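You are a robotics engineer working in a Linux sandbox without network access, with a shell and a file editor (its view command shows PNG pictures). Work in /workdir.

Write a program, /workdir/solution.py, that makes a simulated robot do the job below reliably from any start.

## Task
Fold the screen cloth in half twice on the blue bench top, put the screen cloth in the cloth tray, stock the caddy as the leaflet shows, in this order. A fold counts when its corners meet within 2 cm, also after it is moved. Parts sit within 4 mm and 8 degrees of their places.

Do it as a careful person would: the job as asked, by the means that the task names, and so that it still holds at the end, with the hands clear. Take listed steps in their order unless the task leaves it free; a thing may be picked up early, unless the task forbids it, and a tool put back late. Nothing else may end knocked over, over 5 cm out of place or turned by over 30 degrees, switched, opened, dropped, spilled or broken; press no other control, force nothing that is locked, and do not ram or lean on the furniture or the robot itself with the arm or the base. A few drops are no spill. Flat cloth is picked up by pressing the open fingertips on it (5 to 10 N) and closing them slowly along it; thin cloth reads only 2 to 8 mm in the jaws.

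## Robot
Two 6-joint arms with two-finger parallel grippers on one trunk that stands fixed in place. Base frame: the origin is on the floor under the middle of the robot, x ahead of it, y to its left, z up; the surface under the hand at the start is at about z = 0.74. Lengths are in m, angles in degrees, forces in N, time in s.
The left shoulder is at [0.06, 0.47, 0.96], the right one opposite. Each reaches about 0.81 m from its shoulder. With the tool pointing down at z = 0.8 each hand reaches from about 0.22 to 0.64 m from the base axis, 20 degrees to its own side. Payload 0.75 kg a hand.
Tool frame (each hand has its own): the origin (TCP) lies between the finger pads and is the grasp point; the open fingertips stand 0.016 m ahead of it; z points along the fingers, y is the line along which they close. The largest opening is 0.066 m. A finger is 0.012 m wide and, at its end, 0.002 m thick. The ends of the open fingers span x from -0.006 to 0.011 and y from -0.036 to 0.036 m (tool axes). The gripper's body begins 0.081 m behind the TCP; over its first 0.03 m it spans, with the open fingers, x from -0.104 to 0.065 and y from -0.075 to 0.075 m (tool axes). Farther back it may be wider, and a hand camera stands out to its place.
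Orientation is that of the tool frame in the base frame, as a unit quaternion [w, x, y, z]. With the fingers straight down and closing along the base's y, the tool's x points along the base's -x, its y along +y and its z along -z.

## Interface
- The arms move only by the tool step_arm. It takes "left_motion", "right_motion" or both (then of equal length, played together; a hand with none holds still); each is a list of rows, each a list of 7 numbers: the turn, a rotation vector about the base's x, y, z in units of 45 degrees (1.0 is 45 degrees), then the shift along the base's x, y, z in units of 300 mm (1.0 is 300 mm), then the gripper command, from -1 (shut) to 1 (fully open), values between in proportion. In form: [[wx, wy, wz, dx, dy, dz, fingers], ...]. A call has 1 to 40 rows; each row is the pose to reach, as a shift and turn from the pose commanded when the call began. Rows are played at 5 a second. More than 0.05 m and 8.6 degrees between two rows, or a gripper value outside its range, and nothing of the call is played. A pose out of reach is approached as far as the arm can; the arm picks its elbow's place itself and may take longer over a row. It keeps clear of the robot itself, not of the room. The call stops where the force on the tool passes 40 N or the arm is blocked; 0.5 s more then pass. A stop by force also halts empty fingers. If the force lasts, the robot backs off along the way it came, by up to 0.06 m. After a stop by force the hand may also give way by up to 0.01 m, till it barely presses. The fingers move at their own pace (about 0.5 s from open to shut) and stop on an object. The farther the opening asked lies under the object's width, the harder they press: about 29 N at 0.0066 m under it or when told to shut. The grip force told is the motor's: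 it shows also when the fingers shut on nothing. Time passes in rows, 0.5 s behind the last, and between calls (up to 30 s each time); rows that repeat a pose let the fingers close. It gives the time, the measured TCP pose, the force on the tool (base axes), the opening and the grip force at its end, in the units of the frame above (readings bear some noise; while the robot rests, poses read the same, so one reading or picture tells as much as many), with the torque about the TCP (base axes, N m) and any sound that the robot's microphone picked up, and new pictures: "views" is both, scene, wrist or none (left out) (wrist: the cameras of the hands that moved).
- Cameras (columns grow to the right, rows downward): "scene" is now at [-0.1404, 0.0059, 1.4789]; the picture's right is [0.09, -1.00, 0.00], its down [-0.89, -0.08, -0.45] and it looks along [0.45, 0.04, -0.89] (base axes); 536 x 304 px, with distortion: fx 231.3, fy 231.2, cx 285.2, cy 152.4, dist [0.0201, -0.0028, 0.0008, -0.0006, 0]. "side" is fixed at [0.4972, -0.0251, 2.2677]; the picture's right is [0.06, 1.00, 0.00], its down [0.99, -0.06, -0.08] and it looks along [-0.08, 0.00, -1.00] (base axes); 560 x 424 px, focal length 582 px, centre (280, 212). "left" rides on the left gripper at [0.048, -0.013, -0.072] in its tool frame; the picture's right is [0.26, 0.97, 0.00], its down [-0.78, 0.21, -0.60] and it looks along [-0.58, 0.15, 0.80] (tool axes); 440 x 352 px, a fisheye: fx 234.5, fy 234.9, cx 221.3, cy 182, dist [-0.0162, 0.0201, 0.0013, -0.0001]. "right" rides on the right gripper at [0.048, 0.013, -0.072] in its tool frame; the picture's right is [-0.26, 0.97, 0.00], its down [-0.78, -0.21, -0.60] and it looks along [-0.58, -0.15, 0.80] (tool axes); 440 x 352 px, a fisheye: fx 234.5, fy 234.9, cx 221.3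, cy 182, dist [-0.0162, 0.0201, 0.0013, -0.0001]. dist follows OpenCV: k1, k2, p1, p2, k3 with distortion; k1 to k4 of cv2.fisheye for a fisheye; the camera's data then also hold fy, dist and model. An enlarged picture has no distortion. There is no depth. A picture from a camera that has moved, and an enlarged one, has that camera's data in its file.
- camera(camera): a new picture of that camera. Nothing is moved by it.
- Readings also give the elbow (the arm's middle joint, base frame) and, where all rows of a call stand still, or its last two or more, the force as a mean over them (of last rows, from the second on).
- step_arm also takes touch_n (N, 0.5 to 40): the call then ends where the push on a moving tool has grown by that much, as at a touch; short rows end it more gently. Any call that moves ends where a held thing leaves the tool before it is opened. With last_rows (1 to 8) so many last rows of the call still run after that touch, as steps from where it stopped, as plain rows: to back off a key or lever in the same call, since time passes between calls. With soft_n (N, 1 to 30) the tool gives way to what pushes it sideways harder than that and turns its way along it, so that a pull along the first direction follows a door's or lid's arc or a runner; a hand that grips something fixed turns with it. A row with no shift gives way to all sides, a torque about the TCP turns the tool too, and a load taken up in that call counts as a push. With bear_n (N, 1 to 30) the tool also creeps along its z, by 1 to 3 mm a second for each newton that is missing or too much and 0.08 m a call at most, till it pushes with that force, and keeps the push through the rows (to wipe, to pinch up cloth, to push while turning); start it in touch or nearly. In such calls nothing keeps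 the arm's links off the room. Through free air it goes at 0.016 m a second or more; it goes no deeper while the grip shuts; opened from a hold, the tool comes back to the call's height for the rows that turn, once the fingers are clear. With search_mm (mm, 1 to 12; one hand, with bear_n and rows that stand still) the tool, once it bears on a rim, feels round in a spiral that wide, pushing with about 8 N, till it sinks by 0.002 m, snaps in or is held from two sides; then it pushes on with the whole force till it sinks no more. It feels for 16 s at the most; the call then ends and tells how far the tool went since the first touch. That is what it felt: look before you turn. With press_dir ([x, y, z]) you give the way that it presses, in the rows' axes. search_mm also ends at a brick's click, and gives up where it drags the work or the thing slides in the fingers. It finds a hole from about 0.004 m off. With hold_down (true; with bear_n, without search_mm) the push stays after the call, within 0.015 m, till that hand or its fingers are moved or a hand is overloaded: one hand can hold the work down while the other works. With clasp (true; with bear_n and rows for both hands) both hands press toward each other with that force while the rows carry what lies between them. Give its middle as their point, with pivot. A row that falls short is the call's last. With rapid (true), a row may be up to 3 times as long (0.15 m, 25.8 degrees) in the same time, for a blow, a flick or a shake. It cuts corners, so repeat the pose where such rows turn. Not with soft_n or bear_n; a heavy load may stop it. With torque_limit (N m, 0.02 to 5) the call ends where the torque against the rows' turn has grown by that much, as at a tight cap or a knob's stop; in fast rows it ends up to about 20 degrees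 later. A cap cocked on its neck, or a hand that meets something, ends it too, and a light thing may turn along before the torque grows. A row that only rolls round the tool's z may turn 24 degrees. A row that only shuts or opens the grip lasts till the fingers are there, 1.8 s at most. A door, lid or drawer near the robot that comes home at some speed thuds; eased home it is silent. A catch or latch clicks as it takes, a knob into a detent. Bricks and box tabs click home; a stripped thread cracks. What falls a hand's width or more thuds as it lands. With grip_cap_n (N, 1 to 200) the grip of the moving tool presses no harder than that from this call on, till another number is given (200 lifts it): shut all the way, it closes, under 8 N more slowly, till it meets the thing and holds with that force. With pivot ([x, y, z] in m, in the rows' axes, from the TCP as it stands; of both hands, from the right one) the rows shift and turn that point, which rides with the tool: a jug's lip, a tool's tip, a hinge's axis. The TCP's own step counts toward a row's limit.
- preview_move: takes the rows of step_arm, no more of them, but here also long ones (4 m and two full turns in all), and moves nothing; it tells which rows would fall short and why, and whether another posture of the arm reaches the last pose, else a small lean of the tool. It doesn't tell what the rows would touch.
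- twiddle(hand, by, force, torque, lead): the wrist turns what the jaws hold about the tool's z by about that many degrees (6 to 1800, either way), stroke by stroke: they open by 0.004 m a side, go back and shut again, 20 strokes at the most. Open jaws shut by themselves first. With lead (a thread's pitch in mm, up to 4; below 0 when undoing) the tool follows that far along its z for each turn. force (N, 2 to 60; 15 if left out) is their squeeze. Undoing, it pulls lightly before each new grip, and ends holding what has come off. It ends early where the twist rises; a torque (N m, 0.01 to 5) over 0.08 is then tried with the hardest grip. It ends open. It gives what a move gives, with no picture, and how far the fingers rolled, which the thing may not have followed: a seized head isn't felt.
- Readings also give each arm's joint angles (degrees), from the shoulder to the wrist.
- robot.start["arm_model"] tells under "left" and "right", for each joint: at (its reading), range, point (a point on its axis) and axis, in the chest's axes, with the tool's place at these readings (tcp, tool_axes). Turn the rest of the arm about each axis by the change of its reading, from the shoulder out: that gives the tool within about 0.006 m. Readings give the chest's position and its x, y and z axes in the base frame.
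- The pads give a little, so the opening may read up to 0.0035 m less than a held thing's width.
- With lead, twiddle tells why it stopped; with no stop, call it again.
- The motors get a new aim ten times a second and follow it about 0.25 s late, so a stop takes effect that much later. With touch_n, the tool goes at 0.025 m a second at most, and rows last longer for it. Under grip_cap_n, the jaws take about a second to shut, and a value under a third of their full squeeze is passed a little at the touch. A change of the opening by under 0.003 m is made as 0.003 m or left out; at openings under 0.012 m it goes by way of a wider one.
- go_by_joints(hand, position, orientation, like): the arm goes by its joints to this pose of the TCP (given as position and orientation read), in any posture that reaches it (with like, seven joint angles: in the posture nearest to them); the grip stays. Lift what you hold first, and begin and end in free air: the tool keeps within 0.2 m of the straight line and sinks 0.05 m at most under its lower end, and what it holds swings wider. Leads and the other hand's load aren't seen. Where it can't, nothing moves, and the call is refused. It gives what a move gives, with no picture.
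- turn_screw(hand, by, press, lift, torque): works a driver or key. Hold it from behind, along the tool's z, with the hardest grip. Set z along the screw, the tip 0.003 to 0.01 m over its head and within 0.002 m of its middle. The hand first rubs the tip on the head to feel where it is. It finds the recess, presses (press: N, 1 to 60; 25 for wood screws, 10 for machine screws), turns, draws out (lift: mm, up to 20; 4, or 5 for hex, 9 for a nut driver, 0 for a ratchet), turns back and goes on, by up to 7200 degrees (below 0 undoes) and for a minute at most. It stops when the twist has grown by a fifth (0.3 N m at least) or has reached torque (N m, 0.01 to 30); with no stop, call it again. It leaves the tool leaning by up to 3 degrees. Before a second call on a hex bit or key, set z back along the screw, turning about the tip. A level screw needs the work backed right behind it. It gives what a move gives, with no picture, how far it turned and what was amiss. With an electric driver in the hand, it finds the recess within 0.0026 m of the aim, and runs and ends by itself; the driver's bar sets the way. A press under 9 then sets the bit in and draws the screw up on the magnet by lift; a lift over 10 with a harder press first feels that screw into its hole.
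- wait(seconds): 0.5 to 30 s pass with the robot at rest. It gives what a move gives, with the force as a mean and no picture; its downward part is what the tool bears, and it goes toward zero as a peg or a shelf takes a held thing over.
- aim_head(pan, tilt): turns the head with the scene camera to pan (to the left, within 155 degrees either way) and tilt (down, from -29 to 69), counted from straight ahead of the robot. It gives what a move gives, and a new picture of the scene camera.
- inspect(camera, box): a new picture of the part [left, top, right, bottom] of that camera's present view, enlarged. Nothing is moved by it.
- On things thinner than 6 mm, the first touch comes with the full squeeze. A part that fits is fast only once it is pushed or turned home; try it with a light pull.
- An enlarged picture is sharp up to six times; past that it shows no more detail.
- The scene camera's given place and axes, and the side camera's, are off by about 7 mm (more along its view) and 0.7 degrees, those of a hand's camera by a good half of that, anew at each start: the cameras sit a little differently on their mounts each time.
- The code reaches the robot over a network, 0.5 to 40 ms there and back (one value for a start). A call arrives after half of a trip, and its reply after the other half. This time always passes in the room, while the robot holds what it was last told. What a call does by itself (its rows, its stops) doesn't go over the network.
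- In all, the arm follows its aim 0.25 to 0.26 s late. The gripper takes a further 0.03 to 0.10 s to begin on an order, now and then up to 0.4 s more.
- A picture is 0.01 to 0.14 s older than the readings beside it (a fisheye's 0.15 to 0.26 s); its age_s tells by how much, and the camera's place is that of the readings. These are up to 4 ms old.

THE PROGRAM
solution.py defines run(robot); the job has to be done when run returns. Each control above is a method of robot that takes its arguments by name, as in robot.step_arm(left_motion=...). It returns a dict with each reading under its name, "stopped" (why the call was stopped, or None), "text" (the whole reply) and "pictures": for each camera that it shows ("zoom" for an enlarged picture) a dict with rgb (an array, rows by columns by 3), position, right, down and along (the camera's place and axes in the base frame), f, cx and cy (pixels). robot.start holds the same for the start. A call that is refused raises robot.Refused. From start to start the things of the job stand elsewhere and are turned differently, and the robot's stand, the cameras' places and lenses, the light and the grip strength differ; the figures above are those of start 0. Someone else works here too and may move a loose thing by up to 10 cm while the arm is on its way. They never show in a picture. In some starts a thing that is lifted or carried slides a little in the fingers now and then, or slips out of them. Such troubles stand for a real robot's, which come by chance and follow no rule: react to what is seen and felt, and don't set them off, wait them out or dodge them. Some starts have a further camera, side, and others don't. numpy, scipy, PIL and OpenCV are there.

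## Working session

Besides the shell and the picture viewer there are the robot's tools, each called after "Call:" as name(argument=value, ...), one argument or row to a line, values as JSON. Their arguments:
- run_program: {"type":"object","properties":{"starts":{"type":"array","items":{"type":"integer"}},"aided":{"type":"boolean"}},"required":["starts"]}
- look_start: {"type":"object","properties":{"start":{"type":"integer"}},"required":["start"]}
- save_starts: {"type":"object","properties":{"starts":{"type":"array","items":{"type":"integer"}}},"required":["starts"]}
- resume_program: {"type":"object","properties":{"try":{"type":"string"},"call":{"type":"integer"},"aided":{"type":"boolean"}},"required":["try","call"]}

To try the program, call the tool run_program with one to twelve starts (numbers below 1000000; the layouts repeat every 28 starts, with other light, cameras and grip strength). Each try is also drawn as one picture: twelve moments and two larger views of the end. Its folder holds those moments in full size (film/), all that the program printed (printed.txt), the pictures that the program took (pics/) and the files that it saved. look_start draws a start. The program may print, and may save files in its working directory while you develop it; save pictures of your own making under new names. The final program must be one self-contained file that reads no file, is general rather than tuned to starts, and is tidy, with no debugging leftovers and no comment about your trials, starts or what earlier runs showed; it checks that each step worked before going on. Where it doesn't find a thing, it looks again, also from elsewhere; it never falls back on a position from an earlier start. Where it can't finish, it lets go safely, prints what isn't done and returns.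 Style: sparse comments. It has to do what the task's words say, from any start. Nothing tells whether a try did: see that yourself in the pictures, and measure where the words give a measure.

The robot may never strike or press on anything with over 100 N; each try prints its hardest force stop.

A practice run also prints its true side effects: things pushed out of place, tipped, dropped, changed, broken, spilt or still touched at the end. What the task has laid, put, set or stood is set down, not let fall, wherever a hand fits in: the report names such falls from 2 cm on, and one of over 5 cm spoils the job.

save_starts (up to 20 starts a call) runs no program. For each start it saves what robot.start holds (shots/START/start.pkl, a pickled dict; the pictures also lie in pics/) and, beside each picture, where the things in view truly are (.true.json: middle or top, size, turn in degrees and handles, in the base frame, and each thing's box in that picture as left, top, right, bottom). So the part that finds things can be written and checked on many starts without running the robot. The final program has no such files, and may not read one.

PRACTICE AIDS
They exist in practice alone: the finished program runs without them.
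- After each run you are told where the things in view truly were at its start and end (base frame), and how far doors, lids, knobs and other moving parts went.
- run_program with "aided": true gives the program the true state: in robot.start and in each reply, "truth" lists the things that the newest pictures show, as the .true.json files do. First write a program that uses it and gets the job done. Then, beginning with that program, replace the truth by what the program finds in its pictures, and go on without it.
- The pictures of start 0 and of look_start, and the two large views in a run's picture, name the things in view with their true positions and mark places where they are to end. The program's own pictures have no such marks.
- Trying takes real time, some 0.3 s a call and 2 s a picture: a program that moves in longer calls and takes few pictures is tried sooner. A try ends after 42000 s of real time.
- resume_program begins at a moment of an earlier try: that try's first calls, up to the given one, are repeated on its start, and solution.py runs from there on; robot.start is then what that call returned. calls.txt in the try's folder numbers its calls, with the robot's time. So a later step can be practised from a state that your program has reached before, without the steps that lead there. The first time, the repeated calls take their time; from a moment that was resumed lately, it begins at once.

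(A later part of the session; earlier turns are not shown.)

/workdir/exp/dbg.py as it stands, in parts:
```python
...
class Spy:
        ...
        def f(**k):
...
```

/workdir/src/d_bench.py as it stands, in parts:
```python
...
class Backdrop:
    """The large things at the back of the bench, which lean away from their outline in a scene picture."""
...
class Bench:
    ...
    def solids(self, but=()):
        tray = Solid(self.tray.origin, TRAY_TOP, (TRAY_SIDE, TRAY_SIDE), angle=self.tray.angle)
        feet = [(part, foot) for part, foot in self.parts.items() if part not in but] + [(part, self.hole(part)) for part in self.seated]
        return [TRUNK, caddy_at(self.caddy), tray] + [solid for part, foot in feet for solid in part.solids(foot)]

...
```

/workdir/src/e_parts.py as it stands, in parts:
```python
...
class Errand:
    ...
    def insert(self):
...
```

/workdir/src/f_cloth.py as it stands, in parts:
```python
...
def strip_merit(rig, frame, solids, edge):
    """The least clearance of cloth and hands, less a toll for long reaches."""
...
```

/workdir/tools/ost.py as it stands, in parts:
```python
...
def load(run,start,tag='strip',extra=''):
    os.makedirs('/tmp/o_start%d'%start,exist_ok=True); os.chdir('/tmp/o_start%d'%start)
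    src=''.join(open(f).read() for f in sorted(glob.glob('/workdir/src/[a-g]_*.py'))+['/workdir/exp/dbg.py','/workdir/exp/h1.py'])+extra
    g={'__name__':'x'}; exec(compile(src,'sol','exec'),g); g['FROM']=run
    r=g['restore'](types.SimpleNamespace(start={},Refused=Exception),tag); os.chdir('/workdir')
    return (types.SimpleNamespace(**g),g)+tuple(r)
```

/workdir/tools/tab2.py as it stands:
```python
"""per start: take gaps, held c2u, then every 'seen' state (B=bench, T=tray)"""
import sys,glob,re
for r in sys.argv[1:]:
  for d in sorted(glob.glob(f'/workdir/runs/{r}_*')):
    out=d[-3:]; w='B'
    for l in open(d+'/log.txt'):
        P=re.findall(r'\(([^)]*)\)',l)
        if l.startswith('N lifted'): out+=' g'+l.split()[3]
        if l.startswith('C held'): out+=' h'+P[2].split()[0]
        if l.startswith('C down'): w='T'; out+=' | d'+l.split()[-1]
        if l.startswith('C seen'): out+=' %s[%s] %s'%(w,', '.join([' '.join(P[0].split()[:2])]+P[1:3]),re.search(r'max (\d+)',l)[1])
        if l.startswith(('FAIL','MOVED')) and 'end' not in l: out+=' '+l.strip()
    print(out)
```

```bash
cd /workdir && python3 tools/tab2.py 207 208 219 220; python3 tools/tk.py 207 208 219 220; cat tools/tk.py; grep -h SAVE runs/220_*/log.txt | head -40 | tr '\n' ';'
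```

```text
426 g6.8 h-31 B[3 5, 9 -2 9, 1 -5 14] 16 | d10.3 T[4 3, 8 -3 9, -8 -1 15] 18 T[3 3, 9 -0 5, 3 -1 8] 10
427 g3.0 h-28 B[1 4, 15 6 1, 10 -1 6] 16 | d4.6 T[1 3, 3 10 3, 2 7 6] 11
428 g4.3 h-30 B[-1 10, 9 9 12, 4 1 15] 18 | d9.9 T[2 6, 7 5 12, -8 4 15] 17
429 g4.8 h-34 B[-2 6, 8 4 10, -1 1 16] 16 | d10.2 T[1 4, 6 1 11, -9 4 16] 19
430 g7.2 h-30 B[2 8, 4 5 10, -0 -1 14] 16 | d3.9 T[4 4, 5 1 10, 0 -1 15] 15
431 g4.6 h-31 B[-2 12, 5 12 12, -6 9 15] 18 | d9.7 T[0 10, 3 10 12, -13 10 15] 22 T[-1 9, 2 11 9, -14 12 4] 19
432 g4.8 h-32 B[1 9, 7 -0 11, 2 -4 14] 17 | d3.6 T[3 6, 6 -3 11, 1 -1 14] 14
433 g7.5 h-31 B[5 2, 4 19 7, -2 16 15] 22 | d10.4 T[3 3, -2 19 7, -16 20 13] 29 T[3 3, -4 19 7, -16 19 9] 26 T[3 2, -6 19 2, -6 14 5] 20
434 g2.2 h-27 B[6 1, 12 8 2, 5 4 4] 14 | d4.0 T[3 2, 2 10 1, -3 10 3] 11
435 g2.9 h-31 B[2 9, 9 3 3, 2 -5 15] 20 | d3.8 T[3 5, 7 -0 3, -1 -2 15] 16
436 g4.3 h-29 B[2 7, 9 2 11, 5 -0 13] 15 | d9.9 T[3 5, 6 1 12, -6 5 12] 14
437 g4.1 h-32 B[-0 8, 7 6 11, 2 4 14] 15 | d10.1 T[2 6, 5 5 11, -10 8 14] 19 T[1 5, 5 8 6, 0 7 7] 11
438 g4.8 h-30 B[2 7, 6 4 11, 1 3 15] 15 | d10.0 T[3 5, 3 4 11, -9 8 15] 19 MOVED call 203 solvent bottle [0.33, -0.461, 0.794] [0.338, -0.451, 0.793]
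439 g4.8 h-30 B[1 7, 6 7 11, 1 -0 15] 15 | d10.0 T[3 5, 3 6 11, -8 3 15] 17
440 g7.8 h-32 B[2 4, 6 2 10, -0 1 16] 16 | d4.6 T[3 3, 9 2 9, 5 -0 15] 16
441 g4.6 h-34 B[-2 11, 3 7 14, -3 4 16] 17 | d10.0 T[3 6, 3 2 14, -6 5 15] 17
442 g1.7 g3.6 h-32 B[-2 11, 9 8 0, 1 7 14] 16 | d10.8 T[2 5, 8 4 2, -12 8 12] 23 T[2 5, 7 6 3, 1 7 6] 10
443 g4.6 h-29 B[0 8, 6 7 12, -1 2 15] 15 | d10.6 T[3 6, 4 5 12, -9 4 15] 18
444 g4.3 h-33 B[-1 6, 6 -1 11, -2 -0 15] 15 | d10.3 T[1 4, 4 -1 11, -8 1 16] 18
446 g7.1 h-31 B[1 6, 4 3 9, -1 0 15] 15 | d9.9 T[3 4, 4 1 9, -7 2 15] 17
337 g4.4 h-30 B[-1 13, 12 13 11, 0 12 12] 21 | d10.3 T[-1 11, 6 12 12, -12 13 10] 20
358 g4.6 h-32 B[-2 14, 5 13 12, 0 9 13] 19 | d10.3 T[-0 11, 3 12 12, -12 14 13] 23
423 g4.9 h-27 B[2 8, 11 7 12, 5 3 16] 17 | d3.6 T[1 6, 4 5 11, -1 4 15] 16
452 g4.8 h-28 B[-1 12, 9 12 13, 0 9 16] 20 | d11.2 T[3 8, 6 9 11, -10 10 15] 21 T[2 8, 5 10 7, -3 12 8] 15
455 g4.3 h-27 B[3 4, 9 3 17, -3 3 21] 21 | d4.3 T[4 2, 2 2 12, -4 2 14] 15
456 g7.3 h-27 B[1 6, 8 1 9, 1 1 15] 15 | d4.0 T[3 3, 5 1 9, -1 1 15] 15
337 g4.2 h-29 B[1 10, 0 9 19, -4 -0 18] 21 | d9.7 T[3 7, -0 5 18, -12 8 13] 19 T[2 7, 7 9 11, -6 11 6] 16
358 g4.6 h-29 B[1 14, 6 14 14, -1 7 15] 21 | d10.3 T[3 9, 4 10 13, -10 7 14] 19 T[6 7, 8 9 11, -11 11 11] 21 T[3 10, 9 11 6, 4 12 6] 15
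452 g4.8 h-28 B[1 8, 8 5 11, 3 4 15] 16 | d9.9 T[3 5, 6 2 11, -9 6 15] 18 T[3 4, 6 2 10, -8 8 5] 16
459 g9.9 g3.2 h-35 B[-7 19, 2 21 9, -12 25 6] 28 | d10.1 T[-4 16, -1 20 9, -19 25 4] 32 T[-4 15, -1 21 6, -18 20 0] 27
460 g3.6 h-31 B[-4 11, 7 11 12, 0 4 12] 18 | d11.1 T[-3 9, 2 12 11, -10 10 11] 18
461 g5.0 h-29 B[1 12, 5 12 13, -1 7 17] 19 | d4.3 T[3 9, 2 10 11, -0 7 15] 17
462 g4.6 h-28 B[1 7, 9 5 11, 3 -1 14] 16 | d3.6 T[3 5, 4 4 11, -2 2 14] 14
463 g3.9 h-43 B[-12 26, -8 27 16, -20 29 10] 37 | d4.8 T[-13 25, -17 30 15, -30 33 10] 46 T[-15 21, -13 31 6, -24 31 7] 40
464 g6.8 h-31 B[1 9, 7 7 8, -2 3 14] 14 | d10.4 T[2 7, 6 5 8, -10 7 15] 19 T[3 5, 6 4 6, -5 6 15] 17
465 g3.5 h-36 B[-2 11, 2 9 13, -6 4 15] 17 | d10.1 T[1 8, 2 7 13, -11 5 16] 20 T[1 7, 4 8 9, -11 6 12] 17 T[2 7, 5 9 8, 4 1 10] 13
442 d  6 dv  7 | beyond  -5.2 true  -5.3 inset  2.1 z 4.6 lean 3.0 | loose c1-c2   2  -2  21 c2 moved  26  -4 | closed  1.7  3.6 drag   1   7 | c1-c2   2   0  32
434 d  5 dv  8 | beyond  -6.9 true  -4.8 inset  2.0 z 3.2 lean 3.0 | loose c1-c2  -2   5  13 c2 moved  28  -6 | closed  2.2  2.2 drag  -1   1 | c1-c2   1  11  23
435 d  3 dv 10 | beyond   nan true  -2.8 inset  0.5 z 2.9 lean 3.0 | loose c1-c2  -2   7  26 c2 moved  24   0 | closed  2.9  2.9 drag   1   3 | c1-c2   1   7  30
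427 d  4 dv  4 | beyond  -4.8 true  -3.7 inset  6.9 z 3.2 lean 3.1 | loose c1-c2  -3   8  22 c2 moved  27  -1 | closed  3.0  3.0 drag   0   2 | c1-c2   3   3  29
465 d  2 dv  7 | beyond   nan true  -4.2 inset  2.4 z 4.2 lean 3.2 | loose c1-c2  -2   8   4 c2 moved  27  -4 | closed  3.5  3.5 drag   1   6 | c1-c2  -1   8   6
460 d  3 dv  8 | beyond   nan true  -6.0 inset  1.0 z 3.8 lean 3.0 | loose c1-c2  -2   7   4 c2 moved  24  -3 | closed  3.6  3.6 drag   2   6 | c1-c2  -1   7   7
437 d  3 dv  4 | beyond   nan true  -4.5 inset  6.0 z 3.9 lean 3.3 | loose c1-c2  -4   3   8 c2 moved  26   0 | closed  3.9  4.1 drag   1   3 | c1-c2   0   0   6
463 d  3 dv  3 | beyond   nan true  -2.1 inset  6.7 z 2.7 lean 2.9 | loose c1-c2  -2   1   8 c2 moved  30  -1 | closed  3.9  3.6 drag   1  21 | c1-c2  -1  -0   9
337 d  3 dv  6 | beyond   nan true  -4.4 inset  3.9 z 3.6 lean 2.9 | loose c1-c2  -2   5   4 c2 moved  27  -4 | closed  4.2  4.2 drag   0   1 | c1-c2  -0   4   5
358 d  4 dv  8 | beyond   nan true  -5.6 inset  4.1 z 3.7 lean 3.0 | loose c1-c2  -4   6   9 c2 moved  27  -3 | closed  4.2  4.2 drag   2   7 | c1-c2  -0   4   5
436 d  3 dv  6 | beyond   nan true  -4.0 inset  2.6 z 3.6 lean 3.0 | loose c1-c2  -2   4   4 c2 moved  25  -2 | closed  4.2  4.2 drag   0   1 | c1-c2  -1   5   4
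428 d  3 dv  9 | beyond   nan true  -3.6 inset  0.9 z 3.7 lean 3.1 | loose c1-c2  -3   8   2 c2 moved  29  -1 | closed  4.3  4.3 drag   0   4 | c1-c2  -1   9   4
455 d  3 dv  3 | beyond   nan true  -4.9 inset  8.1 z 2.7 lean 3.1 | loose c1-c2  -3   2  11 c2 moved  28  -1 | closed  4.3  4.3 drag   1   2 | c1-c2  -0   3   6
337 d  1 dv  2 | beyond   nan true  -3.0 inset  8.5 z 3.8 lean 3.0 | loose c1-c2  -3   1  10 c2 moved  29  -2 | closed  4.6  4.4 drag   2   5 | c1-c2  -1   2   7
358 d  1 dv  6 | beyond   nan true  -5.2 inset  5.3 z 3.3 lean 3.2 | loose c1-c2  -2   6   2 c2 moved  26  -3 | closed  4.6  4.6 drag   1   1 | c1-c2  -0   6   4
431 d  2 dv  8 | beyond  -4.3 true  -4.6 inset  3.9 z 3.2 lean 3.1 | loose c1-c2  -2   5   3 c2 moved  23   0 | closed  4.6  4.6 drag   3   3 | c1-c2  -0   3   3
441 d  0 dv  2 | beyond   nan true  -3.0 inset  4.5 z 2.4 lean 3.1 | loose c1-c2  -3   3   8 c2 moved  25  -2 | closed  4.6  4.3 drag  -1  -1 | c1-c2  -1   4   6
462 d  4 dv  9 | beyond   nan true  -3.2 inset  2.4 z 3.6 lean 3.0 | loose c1-c2  -2   6   9 c2 moved  25  -1 | closed  4.6  4.6 drag   0   3 | c1-c2  -0   7   6
429 d  2 dv  3 | beyond   nan true  -3.7 inset  8.2 z 2.7 lean 3.0 | loose c1-c2  -2   2   7 c2 moved  25   0 | closed  4.8  4.8 drag   4   6 | c1-c2  -0   2   7
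438 d  3 dv  4 | beyond   nan true  -3.9 inset  6.2 z 3.4 lean 2.9 | loose c1-c2  -2   3   8 c2 moved  27  -3 | closed  4.8  4.8 drag   1   1 | c1-c2  -0   1   6
439 d  3 dv  7 | beyond   nan true  -3.2 inset  4.1 z 4.6 lean 3.2 | loose c1-c2  -2   8   3 c2 moved  28  -3 | closed  4.8  4.8 drag   0   2 | c1-c2  -1   7   3
452 d  3 dv  4 | beyond   nan true  -6.9 inset  6.9 z 3.4 lean 3.1 | loose c1-c2  -4  -0   5 c2 moved  29  -2 | closed  4.8  4.8 drag   0   0 | c1-c2   0   1   6
423 d  4 dv  4 | beyond   nan true  -5.5 inset  5.1 z 3.7 lean 2.9 | loose c1-c2  -1   3   5 c2 moved  24  -1 | closed  4.9  4.9 drag   2   3 | c1-c2  -0   3   5
432 d  3 dv  5 | beyond  -5.6 true  -5.9 inset  4.8 z 2.6 lean 3.0 | loose c1-c2  -2   5   7 c2 moved  21  -2 | closed  4.9  4.8 drag   1   2 | c1-c2  -0   4   5
443 d  3 dv  6 | beyond   nan true  -3.6 inset  4.8 z 4.6 lean 3.2 | loose c1-c2  -2   6   2 c2 moved  28  -3 | closed  4.9  4.6 drag   0   0 | c1-c2   0   5   3
461 d  3 dv  6 | beyond  -5.8 true  -6.4 inset  6.7 z 4.8 lean 3.3 | loose c1-c2  -5   6   5 c2 moved  27  -2 | closed  5.0  5.0 drag   1   2 | c1-c2  -0   6   3
452 d  3 dv  5 | beyond   nan true  -6.6 inset  6.6 z 3.2 lean 3.1 | loose c1-c2  -3   5   3 c2 moved  25  -2 | closed  5.1  5.1 drag   0   1 | c1-c2  -1   4   4
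426 d  4 dv  8 | beyond  -4.8 true  -3.5 inset  2.7 z 2.9 lean 3.1 | loose c1-c2  -2   5  16 c2 moved  25  -3 | closed  6.8  6.8 drag   2   2 | c1-c2  -0   5  19
446 d  3 dv  5 | beyond   nan true  -4.6 inset  5.7 z 3.4 lean 3.1 | loose c1-c2  -2   3  12 c2 moved  26  -3 | closed  7.1  6.8 drag   1   1 | c1-c2  -1   3  14
430 d  3 dv  5 | beyond  -6.0 true  -5.1 inset  5.0 z 2.7 lean 3.3 | loose c1-c2  -3   2  13 c2 moved  25  -2 | closed  7.2  7.2 drag   1   1 | c1-c2  -2   4  16
456 d  1 dv  4 | beyond   nan true  -4.8 inset  5.8 z 4.1 lean 3.3 | loose c1-c2  -3   1  12 c2 moved  25  -1 | closed  7.3  7.3 drag   0   1 | c1-c2  -1   4  14
433 d  3 dv  4 | beyond   nan true  -3.5 inset  6.3 z 4.1 lean 3.2 | loose c1-c2  -2   3  13 c2 moved  29  -2 | closed  7.8  7.5 drag   1   1 | c1-c2  -1   4  15
440 d  1 dv  2 | beyond   nan true  -2.8 inset  8.7 z 3.5 lean 3.1 | loose c1-c2  -3   1  13 c2 moved  30  -5 | closed  7.8  7.8 drag   1   1 | c1-c2  -2   2  16
444 d  2 dv  2 | beyond   nan true  -4.6 inset  7.2 z 5.1 lean 3.2 | loose c1-c2  -3   2   9 c2 moved  27  -3 | closed  9.7  4.3 drag   2   2 | c1-c2  -0   1   7
459 d  2 dv  3 | beyond   nan true  -6.8 inset  8.2 z 4.6 lean 2.9 | loose c1-c2  -3   2  14 c2 moved  25  -2 | closed 10.8  3.2 drag   1   9 | c1-c2  -1  -4  -5
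464 d  5 dv  8 | beyond   nan true  -3.7 inset  0.2 z 2.5 lean 2.7 | loose c1-c2  -1   5  15 c2 moved  26  -1 | closed 11.2  6.8 drag   0   3 | c1-c2   0   8  19
import sys,glob,re
rows=[]
for r in sys.argv[1:]:
  for d in sorted(glob.glob(f'/workdir/runs/{r}_*')):
    L=open(d+'/log.txt').read().split('\n'); g=lambda p:[l for l in L if l.startswith(p)]
    num=lambda l:[float(x) for x in re.findall(r'-?\d+\.?\d*|nan',re.sub(r'#\d+|c3|c2|^. f\d','',l.replace('None','nan')))]
    try:
        k=[i for i,l in enumerate(L) if l.startswith('N closed')][0]
        la=num([l for l in L[:k] if l.startswith('N land')][-1]); t=num(g('C take')[-1]); f1=num(g('C f1')[0]); fa=num(g('C f1')[1]); ne=num(g('N near')[-1]); cl=num(L[k])[0]
        rows.append((cl,'%s d %2.0f dv %2.0f | beyond %5.1f true %5.1f inset %4.1f z %.1f lean %.1f | loose c1-c2 %3.0f %3.0f %3.0f c2 moved %3.0f %3.0f | closed %4.1f %4.1f drag %3.0f %3.0f | c1-c2 %3.0f %3.0f %3.0f'%(d[-3:],f1[3],f1[4],la[2],la[0]+ne[0]-f1[8],f1[9]-(la[1]+ne[1]-14),la[3],la[4],*fa[3:6],fa[8]-f1[8],fa[9]-f1[9],cl,t[-2],fa[1]-f1[1],t[1]-f1[1],*t[3:6])))
    except Exception as e: print(d[-3:],e)
for r in sorted(rows): print(r[1])
SAVE strip 64;SAVE packet 115;SAVE tray 141;SAVE strip 74;SAVE packet 132;SAVE tray 157;SAVE strip 80;SAVE packet 130;SAVE tray 155;SAVE strip 67;SAVE strip 85;SAVE packet 137;SAVE tray 162;SAVE strip 62;SAVE packet 114;SAVE tray 139;SAVE strip 63;SAVE packet 111;SAVE tray 135;SAVE strip 77;SAVE packet 132;SAVE tray 157;SAVE strip 62;SAVE packet 117;SAVE tray 142;SAVE strip 78;SAVE packet 134;SAVE tray 161;SAVE strip 64;SAVE packet 116;SAVE tray 141;
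```

```bash
cd /workdir && cat exp/e64.py exp/e65.py exp/dbg.py; cat runs/220_start463/log.txt | cut -c1-220
```

```text
FROM='184' if START<388 else '185' if START<401 else '190'
RUN=int(os.getcwd().split('/')[-1].split('_')[0])
if 'v' in A: A=dict(A,**A['v'][((RUN-A['base'])//A.get('n',3))%len(A['v'])])
def tips(rig,tag):
    v=rig.wrist('left'); p=v.pixel(tip_of(rig.pose('left'))); h=75
    z=rig.wrist('left',[p[0]-h*1.25,p[1]-h*1.1,p[0]+h*1.25,p[1]+h*.9]); cv2.imwrite('t_%s.png'%tag,z.rgb[...,::-1].astype(np.uint8))
def run(robot):
    rig,bench,frame,corner=restore(robot,'strip'); gap=A.get('gap',0.04); inset=A.get('inset',0.014); loose=A.get('loose',0.013)
    def tell(tag):
        rig.zoom(around(frame.xy(0.0),0.2)); Q=tc(rig)[[3,0,1,2]]; L=np.c_[frame.local(world(rig)(Q)),Q[:,2]-0.741]; p=rig.pose('left'); g=rig.gap('left')
        s=frame.local(tip_of(p)); log(tag,mm([L[1]-L[0],L[2]-L[3],L[0,:2],L[3]]),'rear %.1f gap %.1f z %.1f lean %.1f F %s'%((s[0]-g/2)*1000,g*1000,(tip_of(p)[2]-BENCH)*1000,p[5],np.round(rig.reading['left_force'])))
        if tag in A.get('pics','12abcdef'): tips(rig,tag)
    held, back = frame.local(tip_of(rig.pose("right"))), drawn_back(frame)
    straddle(rig, frame, open_corner, corner[0], corner[1] - inset, -1, gap, A.get('lean',2.7), A.get('force',8),A.get('outside',0.005)); tell('0')
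    def row(part):
        tip=at(-frame.v,0)*np.interp(part,A.get('p',[0.4,0.8]),[0,A.get('roll',10)])
        return np.r_[tip,at(frame.u*((gap-loose)/2*part+A.get('lead',0.004)*min(1,3*part)),np.interp(part,A.get('p',[0.4,0.8]),[0,A.get('ease',0.002)]))+np.cross(np.radians(tip),TIP*UP),gap+(loose-gap)*part]
    base=np.zeros(7)
    for tag,parts in ((('1',[.1,.2,.3,.4]),('2',[.5,.6,.7]),('a',[.8,.9,1,1,1])) if A.get('film') else (('a',[*np.linspace(.1,1,10),1,1]),)):
        rig.push({'left':[row(p)-base for p in parts]},grip_cap_n=20); base=row(parts[-1])*([1]*6+[0]); tell(tag)
    pose = raised(rig.pose("left"), A.get('rise',0.003))
    rig.move({"left": pose}, pace=0.002)
    rig.move({"left": pose + [*A.get('shift',-0.003) * frame.u, 0, 0, 0, 0]}, {"left": 0.0}, pace=0.002, rest=3); tell('b')
    t, ahead = corner[1] - inset, frame.local(tip_of(rig.pose("left")))[0] - held[0]
    def both(s, z, ahead, aside=0.0):
        return {"left": open_corner(rig, frame, s + ahead, t + aside, z), "right": closed_corner(rig, frame, s, held[1] + 0.004 + aside, z)}
    together(rig, [both(held[0] + 0.005, 0.03, ahead), both(held[0] - back + 0.02, 0.06, ahead + 0.004)], pace=0.01, rest=2); tell('d')
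FROM='113' if START<348 else '184' if START<388 else '185' if START<401 else '190'
RUN=int(os.getcwd().split('/')[-1].split('_')[0])
if 'v' in A: A=dict(A,**A['v'][((RUN-A['base'])//A.get('n',3))%len(A['v'])])
def tips(rig,tag):
    v=rig.wrist('left'); p=v.pixel(tip_of(rig.pose('left'))); h=75
    z=rig.wrist('left',[p[0]-h*1.25,p[1]-h*1.1,p[0]+h*1.25,p[1]+h*.9]); cv2.imwrite('t_%s.png'%tag,z.rgb[...,::-1].astype(np.uint8))
def run(robot):
    rig,bench,frame,corner=restore(robot,'strip'); gap=A.get('gap',0.04); inset=A.get('inset',0.014); loose=A.get('loose',0.013)
    def tell(tag):
        rig.zoom(around(frame.xy(0.0),0.2)); Q=tc(rig)[[3,0,1,2]]; L=np.c_[frame.local(world(rig)(Q)),Q[:,2]-0.741]; p=rig.pose('left'); g=rig.gap('left')
        s=frame.local(tip_of(p)); log(tag,mm([L[1]-L[0],L[2]-L[3],L[0,:2],L[3]]),'rear %.1f gap %.1f z %.1f'%((s[0]-g/2)*1000,g*1000,(tip_of(p)[2]-BENCH)*1000))
        tips(rig,tag)
    held, back = frame.local(tip_of(rig.pose("right"))), drawn_back(frame)
    for k in '12':
        straddle(rig, frame, open_corner, corner[0], corner[1] - inset, -1, gap, A.get('lean',2.7), A.get('force',8),A.get('outside',0.005)); tell(k+'0')
        close_by(rig, frame.u, gap, (gap - loose) / 2, lead=A.get('lead',0.004), till=loose)
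        pose = raised(rig.pose("left"), A.get('rise',0.003))
        rig.move({"left": pose}, pace=0.002)
        rig.move({"left": pose + [*A.get('shift',-0.003) * frame.u, 0, 0, 0, 0]}, {"left": 0.0}, pace=0.002, rest=3); tell(k+'b')
        pose=rig.pose('left'); s,t=frame.local(tip_of(pose))
        rig.move({'left':open_corner(rig,frame,s+0.005,t,0.028)},pace=0.01,rest=2); tell(k+'c')
        if k=='2': break
        rig.move({'left':open_corner(rig,frame,s+0.002,t,0.008)},pace=0.008)
        rig.move({'left':open_corner(rig,frame,s-0.012,t,0.008)},{'left':gap},pace=0.004,grip_cap_n=200)
        go(rig, {"left": open_corner(rig, frame, corner[0] + 0.015, corner[1] - 0.005, 0.05)}, rest=2); tell('up')
        seen = corner_near(rim_in(rig.wrist("left"), frame), corner, -U); log('seen',corner*1000,seen); corner=corner if seen is None else seen
        inset=A.get('inset2',inset)
import os,time,pickle
np.set_printoptions(precision=4,suppress=True,linewidth=200)
_LOG=open('log.txt','w',buffering=1)
def log(*a): print(*a,file=_LOG)
START=int(os.getcwd().split('start')[-1].split('_')[0]); K=START//28
class Spy:
    def __init__(s,rb): s.rb=rb; s.start=rb.start; s.Refused=rb.Refused; s.T={t['name']:t for t in rb.start.get('truth',[])}; s.T0=dict(s.T); s.n=0
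    def __getattr__(s,n):
        def f(**k):
            r=getattr(s.rb,n)(**k); s.n+=1
            for t in r.get('truth',[]) or []:
                o=s.T.get(t['name']); key='centre' if 'centre' in t else 'top'
                if o and key in t and t['name']!='screen cloth' and abs(o[key][2]-t[key][2])<0.002 and abs(t[key][2]-s.T0.get(t['name'],o)[key][2])<0.002 and np.hypot(*(np.array(o[key])-t[key])[:2])>0.008: log('MOVED call',s.n,t['name'],o[key],t[key])
                if o and t['name']=='screen cloth' and min(o['lies_open'],t['lies_open'])>0.95 and np.hypot(*(np.array(o[key])-t[key])[:2])>0.008: log('MOVED call',s.n,t['name'],o[key],t[key])
                s.T[t['name']]=t
            if r.get('stopped'): log('STOP call',s.n,r['stopped'])
            elif n=='step_arm' and any(w in r['text'] for w in('short','reach','could not','limit')): log('SHORT call',s.n,[l[max(0,max(l.find(w) for w in('short','reach','limit'))-100):][:200] for l in r['text'].split('\n') if any(w in l for w in('short','reach','could not','limit'))][0][-200:])
            return r
        return f
def st(rig,tag,*hs):
    for h in hs or HANDS: log(tag,'#',rig.robot.n,h,rig.pose(h).round(3),'gap',rig.gap(h),'F',rig.reading[h+'_force'],rig.reading[h+'_grip_force'])
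def tc(rig): return np.array(rig.robot.T['screen cloth']['own_corners'])

N tray #27 [-0. -0.] 0.24000000000000007
N parts #31 caddy 0.15 [-1.  2.] 0.82/2 0.79/3 0.75/1 0.84/2 0.83/1 0.60/2 0.81/2 0.69/3
N plan #34 [407.   87.6] -3.2 19.3 []
N down #44 [ 1.4 -0.5] [-0.4  0.4]
N pinch #49 [0.0024, 0.0024] [ 1.5 -0.8] [ 0.9 -0.1] -0.0 0.8
N hang #52 (141 -10 43) (144 -9 42) (-151 14 51) (-150 -2 43)
N laid #54 [0.0024, 0.0024]
C f1 #58 (3 4 2) (3 3 2) c3,c2 (146 62) (-152 63) [-150.3   67.4] [150.7  67.3] [nan  6.]
N near #61 [-150.4   66.9]
SAVE strip 62
N land #68 [-3.7  3.4] None 2.7 2.9
C f1 #69 (2 5 1) (-2 1 8) c3,c2 (145 63) (-122 62) 12.0
N closed #72 3.9
N lifted #74 3.9 0.0
C take #76 (-14 25 0) (-1 -0 9) c3,c2 (126 73) (-128 66) 3.6 26.9
C far #79 (-16 25 0) (0 0 10) c3,c2 (124 74) (19 66) [135.8  67.3] [113.2  96.3]
C held #82 (-14 25 0) (-43 17 19) (-43 17 9) max 50 top 32 c3 (124 74 0) [-31.5 -17.6]
N cling #87 0.3 0.0
C f2 #91 (-13 25 0) (-9 26 16) (-19 25 14) max 35 top 25 c3 (124 74 0) 
C tap #100 (-12 26 0) (-8 27 16) (-18 27 11) max 35 top 24 c3 (124 73 0) 
C first #104 (-12 26 0) (-8 27 16) (-18 27 11) max 35 top 24 c3 (124 73 0) [126.2  99.8] [-19.3  -1.5]
C tap #111 (-12 26 0) (-8 27 16) (-20 29 10) max 37 top 24 c3 (124 73 0) 
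C seen #115 (-12 26 0) (-8 27 16) (-20 29 10) max 37 top 24 c3 (124 73 0) [127.  100.6] [-21.   -1.3] 13.8 11.5
SAVE packet 117
N tray #119 [ 0. -1.] 0.24000000000000007
N packet #121 [  8.8 -12.7] [153.3 164. ] 12.0
N crease #124 1.7
N land #129 [-9.9 -4.9] -13.7 1.2 -5.0
C land #129 (-12 26 0) (-8 27 16) (-20 29 10) max 37 top 25 c3 (71 46 0) 
C hold #131 (-13 25 0) (-9 27 16) (-23 29 10) max 39 top 29 c3 (72 47 0) [-41.8   5.3] 7.8
C down #134 (-13 24 0) (-18 30 15) (-31 33 11) max 47 top 44 c3 (65 50 4) 4.8
N tray #139 [ 0. -1.] 0.24000000000000007
N packet #141 [  1.  -11.8] [175.7 152.5] 15.1
SAVE tray 142
C first #145 (-13 25 0) (-18 31 15) (-31 33 11) max 47 top 26 c3 (63 50 4) [65.5 79.8] [-27.3   0.5]
C tap #152 (-13 25 0) (-17 30 15) (-30 33 10) max 46 top 26 c3 (63 50 4) 
C seen #156 (-13 25 0) (-17 30 15) (-30 33 10) max 46 top 26 c3 (63 50 4) [64.5 81.5] [-27.8  -0.3] 8.3 22.1
C pinched #164 (-14 21 0) (-18 28 15) (-31 22 25) max 45 top 40 c3 (40 58 4) 2.4
C slid #166 (-14 21 0) (-18 28 15) (-31 22 25) max 45 top 40 c3 (40 58 4) [  3.2 -11.6]
C slid #169 (-14 21 0) (-18 28 15) (-29 20 22) max 42 top 37 c3 (40 58 4) [  3.2 -11.5]
C slid #172 (-14 21 0) (-18 28 15) (-30 21 20) max 42 top 34 c3 (40 58 4) [  3.2 -11.8]
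C drawn #179 (-14 21 0) (-15 30 11) (-23 30 8) max 39 top 30 c3 (41 58 4) [47.8 86.5] [-24.3   1.3]
C tap #186 (-15 21 0) (-13 31 6) (-24 31 7) max 40 top 30 c3 (42 58 4) 
C seen #190 (-15 21 0) (-13 31 6) (-24 31 7) max 40 top 30 c3 (42 58 4) [37.8 88.5] [-14.5  -0.8] 8.3 9.0
FAILED #192 end
R cloth max 40 xy 39 off (-10 23 5) | parts true [-268.5  112.6] z-29 t0 true [ -68.5 -273.7] z-29 t0 true [-278.5  -87.9] z-29 t0 true [-183.4  110.9] z-29 t0 true [-270.   164.2] z-29 t0 true [-219.9   -9. ] z-29 t0 tr
```

```bash
cd /workdir && cat tools/ost.py; cat src/c_room.py; for d in runs/{190,198,207,208,219,220}_*; do s=${d##*start}; echo "$((s%28)) $s $(grep -m1 'N tray' $d/log.txt | awk '{print substr($NF,1,5)}') $(grep 'N plan' $d/log.txt | tail -1 | cut -d' ' -f4-) back $(grep 'C take' $d/log.txt | awk '{print $NF}') n$(grep -c 'N plan' $d/log.txt)"; done | sort -n | awk '!seen[$1]++'
```

```text
"""offline: load(run,start,tag) -> namespace g, rig, bench, more"""
import glob,os,types,sys
def load(run,start,tag='strip',extra=''):
    os.makedirs('/tmp/o_start%d'%start,exist_ok=True); os.chdir('/tmp/o_start%d'%start)
    src=''.join(open(f).read() for f in sorted(glob.glob('/workdir/src/[a-g]_*.py'))+['/workdir/exp/dbg.py','/workdir/exp/h1.py'])+extra
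    g={'__name__':'x'}; exec(compile(src,'sol','exec'),g); g['FROM']=run
    r=g['restore'](types.SimpleNamespace(start={},Refused=Exception),tag); os.chdir('/workdir')
    return (types.SimpleNamespace(**g),g)+tuple(r)
def block(low, high, step=0.016):
    sides = [np.linspace(a, b, int(np.ceil((b - a) / step)) + 1) for a, b in zip(low, high)]
    return np.stack(np.meshgrid(*sides), -1).reshape(-1, 3)


FINGER = np.array([[TIP, 0.006, 0.002], [-0.007, 0.013, 0.012], [-0.027, 0.020, 0.022], [-0.037, 0.024, 0.026],
                   [-0.050, 0.030, 0.028], [-0.075, 0.022, 0.028]])
BODY = {hand: np.vstack([block([-0.022, -0.077, -0.074], [0.022, 0.077, -0.074]),
                         block([-0.037, -0.077, -0.094], [0.033, 0.077, -0.094]),
                         block([0.041, y - 0.014, -0.097], [0.069, y + 0.014, -0.069], 0.028),
                         block([-0.115, -0.022, -0.14], [-0.06, 0.022, -0.097], 0.028),
                         *[at(0.037 * toward(np.arange(0, 360, 45)), z) for z in (-0.12, -0.15, -0.18)]])
        for hand, y in zip(HANDS, (-0.016, 0.016))}


def finger_points(side, gap):
    levels = np.arange(TIP, -0.076, -0.0113)
    wide, thick = (np.interp(-levels, -FINGER[:, 0], FINGER[:, k]) for k in (1, 2))
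    return np.vstack([np.c_[PAD_X + x * wide, side * (gap / 2 + y * thick), levels]
                      for x, y in ((-1, 0.2), (-1, 1), (0, 1), (1, 1), (1, 0.2))])


def hand_points(hand, gap):
    """Points on the hand's outside, in its tool frame."""
    return np.vstack([finger_points(-1, gap), finger_points(1, gap), BODY[hand]])


class Solid:
    """An upright box with rounded corners; without sides it is a cylinder."""

    def __init__(self, centre, top, sides=(0, 0), radius=0.0, angle=0.0):
        self.centre, self.top, self.angle = np.array(centre[:2], float), top, angle
        self.half, self.radius = np.array(sides) / 2, radius

    def distance(self, points):
        out = np.abs(spun(points[..., :2] - self.centre, -self.angle)) - self.half
        beside = norm(np.maximum(out, 0)) + np.minimum(out.max(-1), 0) - self.radius
        above = points[..., 2] - self.top
        return np.hypot(np.maximum(beside, 0), np.maximum(above, 0)) + np.minimum(np.maximum(beside, above), 0)


TRUNK = Solid((0, 0), 0.84, (0.36, 1.4))


def clearance(points, solids):
    return min([0.1] + [solid.distance(points).min() for solid in solids])


def swept(hand, poses, gap):
    points = hand_points(hand, gap)
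    return np.vstack([points @ axes(pose).T + pose[:3] for pose in poses])


0 420 0.238 [411.   87.9] 0.0 19.5 [] back 34.0 n2
1 337 0.236 [407.   92.6] -3.2 17.6 [] back 26.9 n1
2 422 0.236 [407.   62.1] -4.8 16.1 [] back 25.4 n1
3 423 0.238 [407.   61.9] -3.2 17.6 [] back 26.9 n1
4 424 0.236 [419.  121.3] 10.6 5.2 [] back 55.3 n2
5 425 0.278 [433.   66.5] 0.0 13.4 [] back 56.0 n2
6 426 0.238 [460. 126.] 7.4 13.8 [] back 90.0 n2
7 427 0.236 [407.   59.3] -3.2 16.9 [] back 26.9 n1
8 428 0.236 [407.   84.6] -3.2 18.3 [] back 26.9 n2
9 401 0.236 [411.   95.3] -1.6 19.0 [] back 32.4 n1
10 402 0.236 [452. 111.] 5.8 15.7 [] back 81.7 n1
11 403 0.236 [411.  138.4] 4.4 6.6 [] back 39.0 n1
12 404 0.238 [415.  118.4] 0.0 15.1 [] back 38.0 n1
13 405 0.236 [407.  103.1] -4.4 17.2 [] back 25.8 n1
14 406 0.236 [426.  114.7] 6.0 18.6 [] back 56.0 n2
15 407 0.236 [411.   87.2] -3.2 19.0 [] back 30.9 n1
16 408 0.236 [407.   95.7] -3.2 18.3 [] back 26.9 n1
17 409 0.236 [411.   95.1] 0.0 19.0 [] back 34.0 n1
18 410 0.236 [411.   84.3] -1.6 18.6 [] back 32.4 n2
19 411 0.238 [415.  118.8] 1.6 18.3 [] back 39.7 n1
20 412 0.238 [407.   94.4] -3.2 18.7 [] back 26.9 n1
21 413 0.236 [442.  130.1] 11.8 7.1 [] back 80.1 n2
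22 358 0.236 [407.   63.5] -3.2 16.5 [] back 26.9 n2
23 415 0.236 [407.  117.7] -2.8 15.6 [] back 27.2 n2
24 416 0.236 [407.   85.2] -4.8 18.7 [] back 25.4 n1
26 418 0.288 [445.  102.8] 1.6 15.2 [] back 69.7 n1
27 419 0.236 [407.   85.3] -3.2 18.6 [] back 26.9 n1
```

```bash
cd /workdir && cat > /tmp/pl.py <<'EOF'
import sys; sys.path.insert(0,'/workdir/tools')
import ost, numpy as np, glob
from multiprocessing import Pool
S=[420,337,422,423,424,425,426,427,428,429,430,431,432,433,434,435,436,437,438,439,440,441,442,443,444,446,419]
def one(s):
    run=[d.split('/')[-1][:3] for d in sorted(glob.glob('/workdir/runs/*_start%d'%s)) if glob.glob(d+'/state_strip.pkl')][-1]
    m,g,rig,bench,frame,corner=ost.load(run,s)
    out='%2d %d edge %.0f '%(s%28,s,bench.edge*1000)
    def show(f,mer):
        w=g['strip_work'](rig,f)
        return '[%.0f %.0f %.0f] m %.1f inc %s st %.0f | '%(*f.origin*1000,f.angle,mer*1000,' '.join('%.0f'%max(map(m.incline,x[3])) for x in w),1000*max(max(map(rig.arms[x[0]].stretch,x[3])) for x in w))
    sol=bench.solids([])+[m.Backdrop(rig.whole)]
    out+=show(frame,m.strip_merit(rig,frame,sol,bench.edge))
    g['drawn_back']=lambda f:0
    out+=show(*g['plan_strip'](rig,frame.origin,sol,bench.edge))
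    return out
with Pool(6) as p:
    for l in p.map(one,S): print(l)
EOF
nproc; python3 /tmp/pl.py; sed -n 1,186p src/d_bench.py
```

```text
2
 0 420 edge 238 [411 88 0] m 19.2 inc 23 37 26 27 22 0 st 581 | [407 80 -3] m 19.2 inc 23 38 26 28 22 8 st 582 | 
 1 337 edge 236 [407 93 -3] m 17.6 inc 27 39 26 26 22 6 st 582 | [415 108 2] m 17.4 inc 25 40 28 38 22 12 st 582 | 
 2 422 edge 236 [407 62 -5] m 16.1 inc 30 34 26 26 22 11 st 581 | [411 77 0] m 15.0 inc 27 36 26 32 22 14 st 582 | 
 3 423 edge 238 [407 62 -3] m 17.6 inc 27 33 26 26 22 2 st 580 | [407 66 -3] m 17.4 inc 25 35 26 27 22 12 st 582 | 
 4 424 edge 236 [419 121 11] m 5.7 inc 15 42 30 41 22 0 st 581 | [423 72 9] m 1.4 inc 25 30 32 44 22 0 st 581 | 
 5 425 edge 278 [433 67 0] m 13.4 inc 32 36 26 26 22 0 st 580 | [434 78 0] m 6.7 inc 31 39 28 38 22 23 st 582 | 
 6 426 edge 238 [460 126 7] m 13.8 inc 25 48 28 38 22 0 st 581 | [411 130 -4] m 8.3 inc 15 56 31 39 22 0 st 581 | 
 7 427 edge 236 [407 59 -3] m 16.2 inc 28 33 26 26 22 3 st 581 | [411 66 0] m 16.8 inc 27 33 26 31 22 10 st 581 | 
 8 428 edge 236 [407 85 -3] m 18.3 inc 26 38 26 26 22 3 st 581 | [411 104 0] m 18.7 inc 23 40 26 34 22 8 st 582 | 
 9 429 edge 236 [407 99 -3] m 18.5 inc 22 42 26 26 22 0 st 582 | [407 99 -3] m 18.5 inc 22 42 26 31 22 9 st 582 | 
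10 430 edge 236 [456 102 6] m 15.8 inc 27 44 26 34 22 0 st 582 | [396 87 -4] m 5.2 inc 19 42 26 28 22 2 st 582 | 
11 431 edge 236 [419 154 17] m 0.9 inc 12 40 31 43 22 0 st 581 | [400 136 4] m -2.4 inc 14 43 31 41 22 0 st 582 | 
12 432 edge 236 [422 140 12] m 6.9 inc 18 42 29 41 22 0 st 582 | [400 121 2] m 3.3 inc 17 44 28 37 22 0 st 582 | 
13 433 edge 236 [407 112 -3] m 17.0 inc 20 45 26 30 22 0 st 581 | [407 108 -4] m 17.4 inc 20 45 26 32 22 8 st 581 | 
14 434 edge 236 [426 114 6] m 18.6 inc 23 40 26 33 22 0 st 582 | [423 111 0] m 17.2 inc 23 44 30 40 22 9 st 581 | 
15 435 edge 238 [411 86 -3] m 19.0 inc 23 39 26 26 22 0 st 581 | [415 94 0] m 19.3 inc 22 39 26 36 22 3 st 582 | 
16 436 edge 236 [422 118 6] m 18.6 inc 23 40 26 34 22 0 st 581 | [411 99 0] m 18.6 inc 24 39 26 34 22 10 st 582 | 
17 437 edge 236 [407 88 -3] m 19.0 inc 23 39 26 26 22 0 st 582 | [407 88 -3] m 19.0 inc 23 39 26 31 22 8 st 582 | 
18 438 edge 236 [411 82 -2] m 18.6 inc 24 39 26 27 22 0 st 582 | [407 85 -3] m 18.7 inc 23 40 26 31 22 10 st 582 | 
19 439 edge 240 [419 118 2] m 18.3 inc 19 44 26 32 22 0 st 582 | [411 111 -1] m 18.3 inc 19 44 27 36 22 0 st 581 | 
20 440 edge 236 [407 92 -3] m 19.0 inc 23 39 26 26 22 0 st 581 | [407 92 -3] m 19.0 inc 23 39 26 30 22 9 st 582 | 
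21 441 edge 236 [426 148 6] m 9.1 inc 16 51 31 41 22 0 st 580 | [400 122 2] m 1.3 inc 15 43 28 38 22 0 st 582 | 
22 442 edge 236 [407 61 -3] m 16.8 inc 28 33 26 26 22 5 st 580 | [411 68 0] m 17.0 inc 27 33 26 31 22 10 st 582 | 
23 443 edge 236 [419 129 3] m 15.7 inc 18 48 27 36 22 0 st 581 | [411 118 -1] m 16.2 inc 19 47 28 39 22 0 st 582 | 
24 444 edge 236 [407 93 -3] m 18.7 inc 23 41 26 27 22 0 st 582 | [407 93 -3] m 18.7 inc 23 41 26 32 22 8 st 582 | 
26 446 edge 290 [452 104 4] m 14.7 inc 29 42 26 31 22 0 st 581 | [445 111 0] m 9.5 inc 27 47 33 45 22 20 st 582 | 
27 419 edge 236 [407 85 -3] m 18.6 inc 24 39 26 26 22 0 st 582 | [411 96 0] m 18.7 inc 23 40 26 36 22 8 st 582 | 


PARK = {"left": np.array([0.35, 0.52, 1.04, 0, 0, 0]), "right": np.array([0.32, -0.6, 1.04, 0, 0, 0])}
LOOKOUTS = np.array([[0.27, -0.3, 1.0, 0, -5, 0], [0.33, -0.52, 1.0, 60, 0, 0], [0.36, -0.1, 1.0, -70, 0, 0]])
RIGHT_SIDE = np.array([[0.17, -0.66], [0.74, 0.14]])
LEFT_SIDE = np.array([[0.17, 0.05], [0.72, 0.74]])
TRAY_SIDE, TRAY_TOP = 0.22, BENCH + 0.025


class Frame:
    """Plane axes: u at an angle from the base's x, v to its left."""

    def __init__(self, origin, angle):
        self.origin, self.angle = np.array(origin[:2], float), angle
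        self.u = toward(angle)
        self.v = left_of(self.u)

    def xy(self, s, t=0.0):
        return self.origin + np.multiply.outer(s, self.u) + np.multiply.outer(t, self.v)

    def local(self, xy):
        return spun(np.asarray(xy)[..., :2] - self.origin, -self.angle)


def between(a, b, share):
    return Frame(a.origin + (b.origin - a.origin) * share, a.angle + (b.angle - a.angle) * share)


def area(low, high, z=BENCH):
    return block([*low, z], [*high, z], 9)


def around(xy, half):
    return area(xy - half, xy + half)


def go(rig, paths, gaps=None, **options):
    if not rig.move(paths, gaps, **options):
        raise Failed("an arm was held up on its way")


def park(rig, *hands):
    paths = {}
    for hand in hands:
        pose = rig.pose(hand)
        paths[hand] = [raised(pose, max(0, BENCH + 0.21 - pose[2])), PARK[hand]]
    go(rig, paths, pace=0.04)


def find_tray(view, step=0.002):
    pale = sum(likeness(view, shade) for shade in ("white", "grey")) + yellow(view.rgb)
    plan, _ = plan_view(pale.astype(np.float32), view, *LEFT_SIDE, TRAY_TOP - 0.008, step)
    for outline in cv2.findContours(grown(grown(plan > 0.3, 2), -2).astype(np.uint8), cv2.RETR_EXTERNAL, cv2.CHAIN_APPROX_SIMPLE)[0]:
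        middle, sides, angle = cv2.minAreaRect(outline)
        if (np.abs(np.array(sides) * step - TRAY_SIDE - 0.012) < 0.022).all() and cv2.contourArea(outline) > 0.88 * np.prod(sides):
            return Frame(LEFT_SIDE[0] + np.array(middle[::-1]) * step, (45 - angle) % 90 - 45)
    return None


def find_edge(view):
    """From which x on the bench top is seen."""
    plan, xy = plan_view(likeness(view, "bench"), view, (0.17, LEFT_SIDE[0, 1]), (0.4, 0.55), BENCH, 0.002)
    return xy[((plan > 0.2).mean(1) > 0.3).argmax(), 0, 0]


def caddy_at(place):
    return Solid(place[:2], CADDY_TOP, (0.24, 0.125), angle=place[2])


class Backdrop:
    """The large things at the back of the bench, which lean away from their outline in a scene picture."""

    def __init__(self, view):
        free = likeness(view, "bench") + yellow(view.rgb)
        plan, xy = plan_view(free.astype(np.float32), view, (0.56, -0.2), (0.8, 0.2), BENCH, 0.004)
        self.outline = cKDTree(np.vstack([xy[grown(grown(plan < 0.1, -8), 8)], [9, 9]]))

    def distance(self, points):
        return self.outline.query(points[..., :2], distance_upper_bound=0.1)[0] + 0.5 * (points[..., 2] - BENCH) - 0.006


class Bench:
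    """Where the things were last seen; parts holds the feet of those that stand on the bench."""

    def __init__(self, rig):
        self.rig, self.parts, self.seated, self.caddy, self.tray, self.edge = rig, {}, [], None, None, None
        self.caddy_drawn = False

    def hole(self, part):
        return at(self.caddy[:2] + spun(part.hole, self.caddy[2]), HOLE_FLOOR)

    def solids(self, but=()):
        tray = Solid(self.tray.origin, TRAY_TOP, (TRAY_SIDE, TRAY_SIDE), angle=self.tray.angle)
        feet = [(part, foot) for part, foot in self.parts.items() if part not in but] + [(part, self.hole(part)) for part in self.seated]
        return [TRUNK, caddy_at(self.caddy), tray] + [solid for part, foot in feet for solid in part.solids(foot)]

    def see_tray(self):
        for pan in (0, 25):
            self.rig.aim_head(pan, 50)
            view = self.rig.zoom(area(*LEFT_SIDE))
            self.tray, self.edge = find_tray(view), find_edge(view)
            note("tray", self, view)
            if self.tray is not None:
                return self.rig.aim_head(0, 50)
        raise Failed("the cloth tray is not to be seen")

    def survey(self, held=None):
        """Finds the caddy and the standing parts, from more sides as long as one is missing."""
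        park(self.rig, "right")
        self.rig.aim_head(0, 50)
        views, wanted = [self.rig.zoom(area(*RIGHT_SIDE, BENCH + 0.04))], [part for part in PARTS if part not in self.seated + [held]]
        for pose in LOOKOUTS:
            go(self.rig, {"right": pose}, rest=2, pace=0.04)
            views.append(self.rig.wrist("right"))
            self.caddy, sure = find_caddy(views, *RIGHT_SIDE)
            found = {part: find_standing(part, views, *RIGHT_SIDE, self.solids(PARTS)) for part in wanted}
            self.parts = {part: foot for part, (foot, evidence) in found.items() if evidence > 0.4}
            note("parts", self, sure, found, views)
            if sure > 0.1 - 0.008 * len(self.seated) and len(self.parts) == len(wanted):
                return

    def is_disturbed(self, view):
        """Whether a hand camera sees a standing part away from its place."""
        found = [(find_standing(part, [view], foot[:2] - 0.11, foot[:2] + 0.11, self.solids([part])), foot) for part, foot in self.parts.items()]
        note("others", " ".join("%.2f/%.0f" % (sure, 1000 * norm(now - foot)) for (now, sure), foot in found))
        return any(sure > 0.6 and norm(now - foot) > 0.03 for (now, sure), foot in found)


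def see_cloth(rig):
    """An enlarged picture of the cloth."""
    for pan in (0, 20, -20):
        rig.aim_head(pan, 50)
        whole = rig.scene()
        plan, xy = plan_view(yellow(whole.rgb).astype(np.float32), whole, (0.17, -0.4), (0.8, 0.75), BENCH, 0.005)
        points = xy[largest(plan > 0.5)]
        if len(points) > 400:
            return rig.zoom(area(points.min(0) - 0.04, points.max(0) + 0.04))
    raise Failed("the screen cloth is not to be seen")


def corners_in(rig, view):
    """The spread cloth's corners: far left, near left, near right, far right."""
    corners = quad_corners(*rim_on_bench(rig.calibration.place(view), *cloth_rim(view)))
    if corners is None:
        raise Failed("the screen cloth does not lie spread out")
    return corners


def see_packet(rig, expected):
    """The frame at the folded cloth's middle: the expected one, unless the cloth is seen to lie elsewhere."""
    view = see_cloth(rig)
    pixels = np.argwhere(largest(yellow(blur(view.rgb, 1))))[::3, ::-1]
    middle, sides, angle = cv2.minAreaRect(np.float32(view.ground(pixels, BENCH + 0.008)))
    note("packet", expected.local(middle) * 1000, np.array(sides) * 1000, float((angle - expected.angle + 45) % 90 - 45))
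    if max(sides) > CLOTH_SIDE / 2 + 0.055:
        raise Failed("the cloth does not lie folded in four")
    if norm(expected.local(middle)) < 0.022:
        return expected
    return Frame(middle, expected.angle + (angle - expected.angle + 45) % 90 - 45)


def has_moved(rig, before, now):
    """Whether the cloth's rim, as far as it is seen now, has left its place."""
    (known, known_normals), (points, normals) = (rim_on_bench(rig.calibration.place(view), *cloth_rim(view)) for view in (before, now))
    return len(points) > 40 and np.mean(cKDTree(np.c_[known, 0.02 * known_normals]).query(np.c_[points, 0.02 * normals])[0] > 0.008) > 0.3


def calibrate(rig, hand, side):
    """Ties a hand to the scene camera by looking at the cloth from four sides."""
    arm = rig.arms[hand]
    for _ in range(3):
        scene, views = see_cloth(rig), []
        middle = corners_in(rig, scene).mean(0)
        for back, aside, z, twist, tilt, roll in ((0.01, 0.19, 0.92, -10, 0, 0), (0.12, 0.16, 0.99, -25, 10, 8),
                                                  (0.13, 0.1, 0.91, 30, 0, -8), (0.19, -0.04, 0.96, -15, 12, 0)):
            out = np.array([max(0.27, middle[0] - back), middle[1] + side * aside]) - arm.shoulder[:2]
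            xy = arm.shoulder[:2] + unit(out) * min(norm(out), 0.55)
            go(rig, {hand: np.r_[xy, z, bearing(middle - xy) + side * twist, tilt, side * roll]}, rest=2, pace=0.04)
            views.append(rig.wrist(hand))
        park(rig, hand)
        tips = find_tips(views)
        if tips is not None and not has_moved(rig, scene, rig.zoom(around(middle, 0.25))):
            rig.calibration.add_tips(views[-1], *tips)
            if sum(match_rim(rig, view, scene) for view in views) >= 3:
                return
    raise Failed(f"the {hand} hand's camera does not agree with the head's")
```

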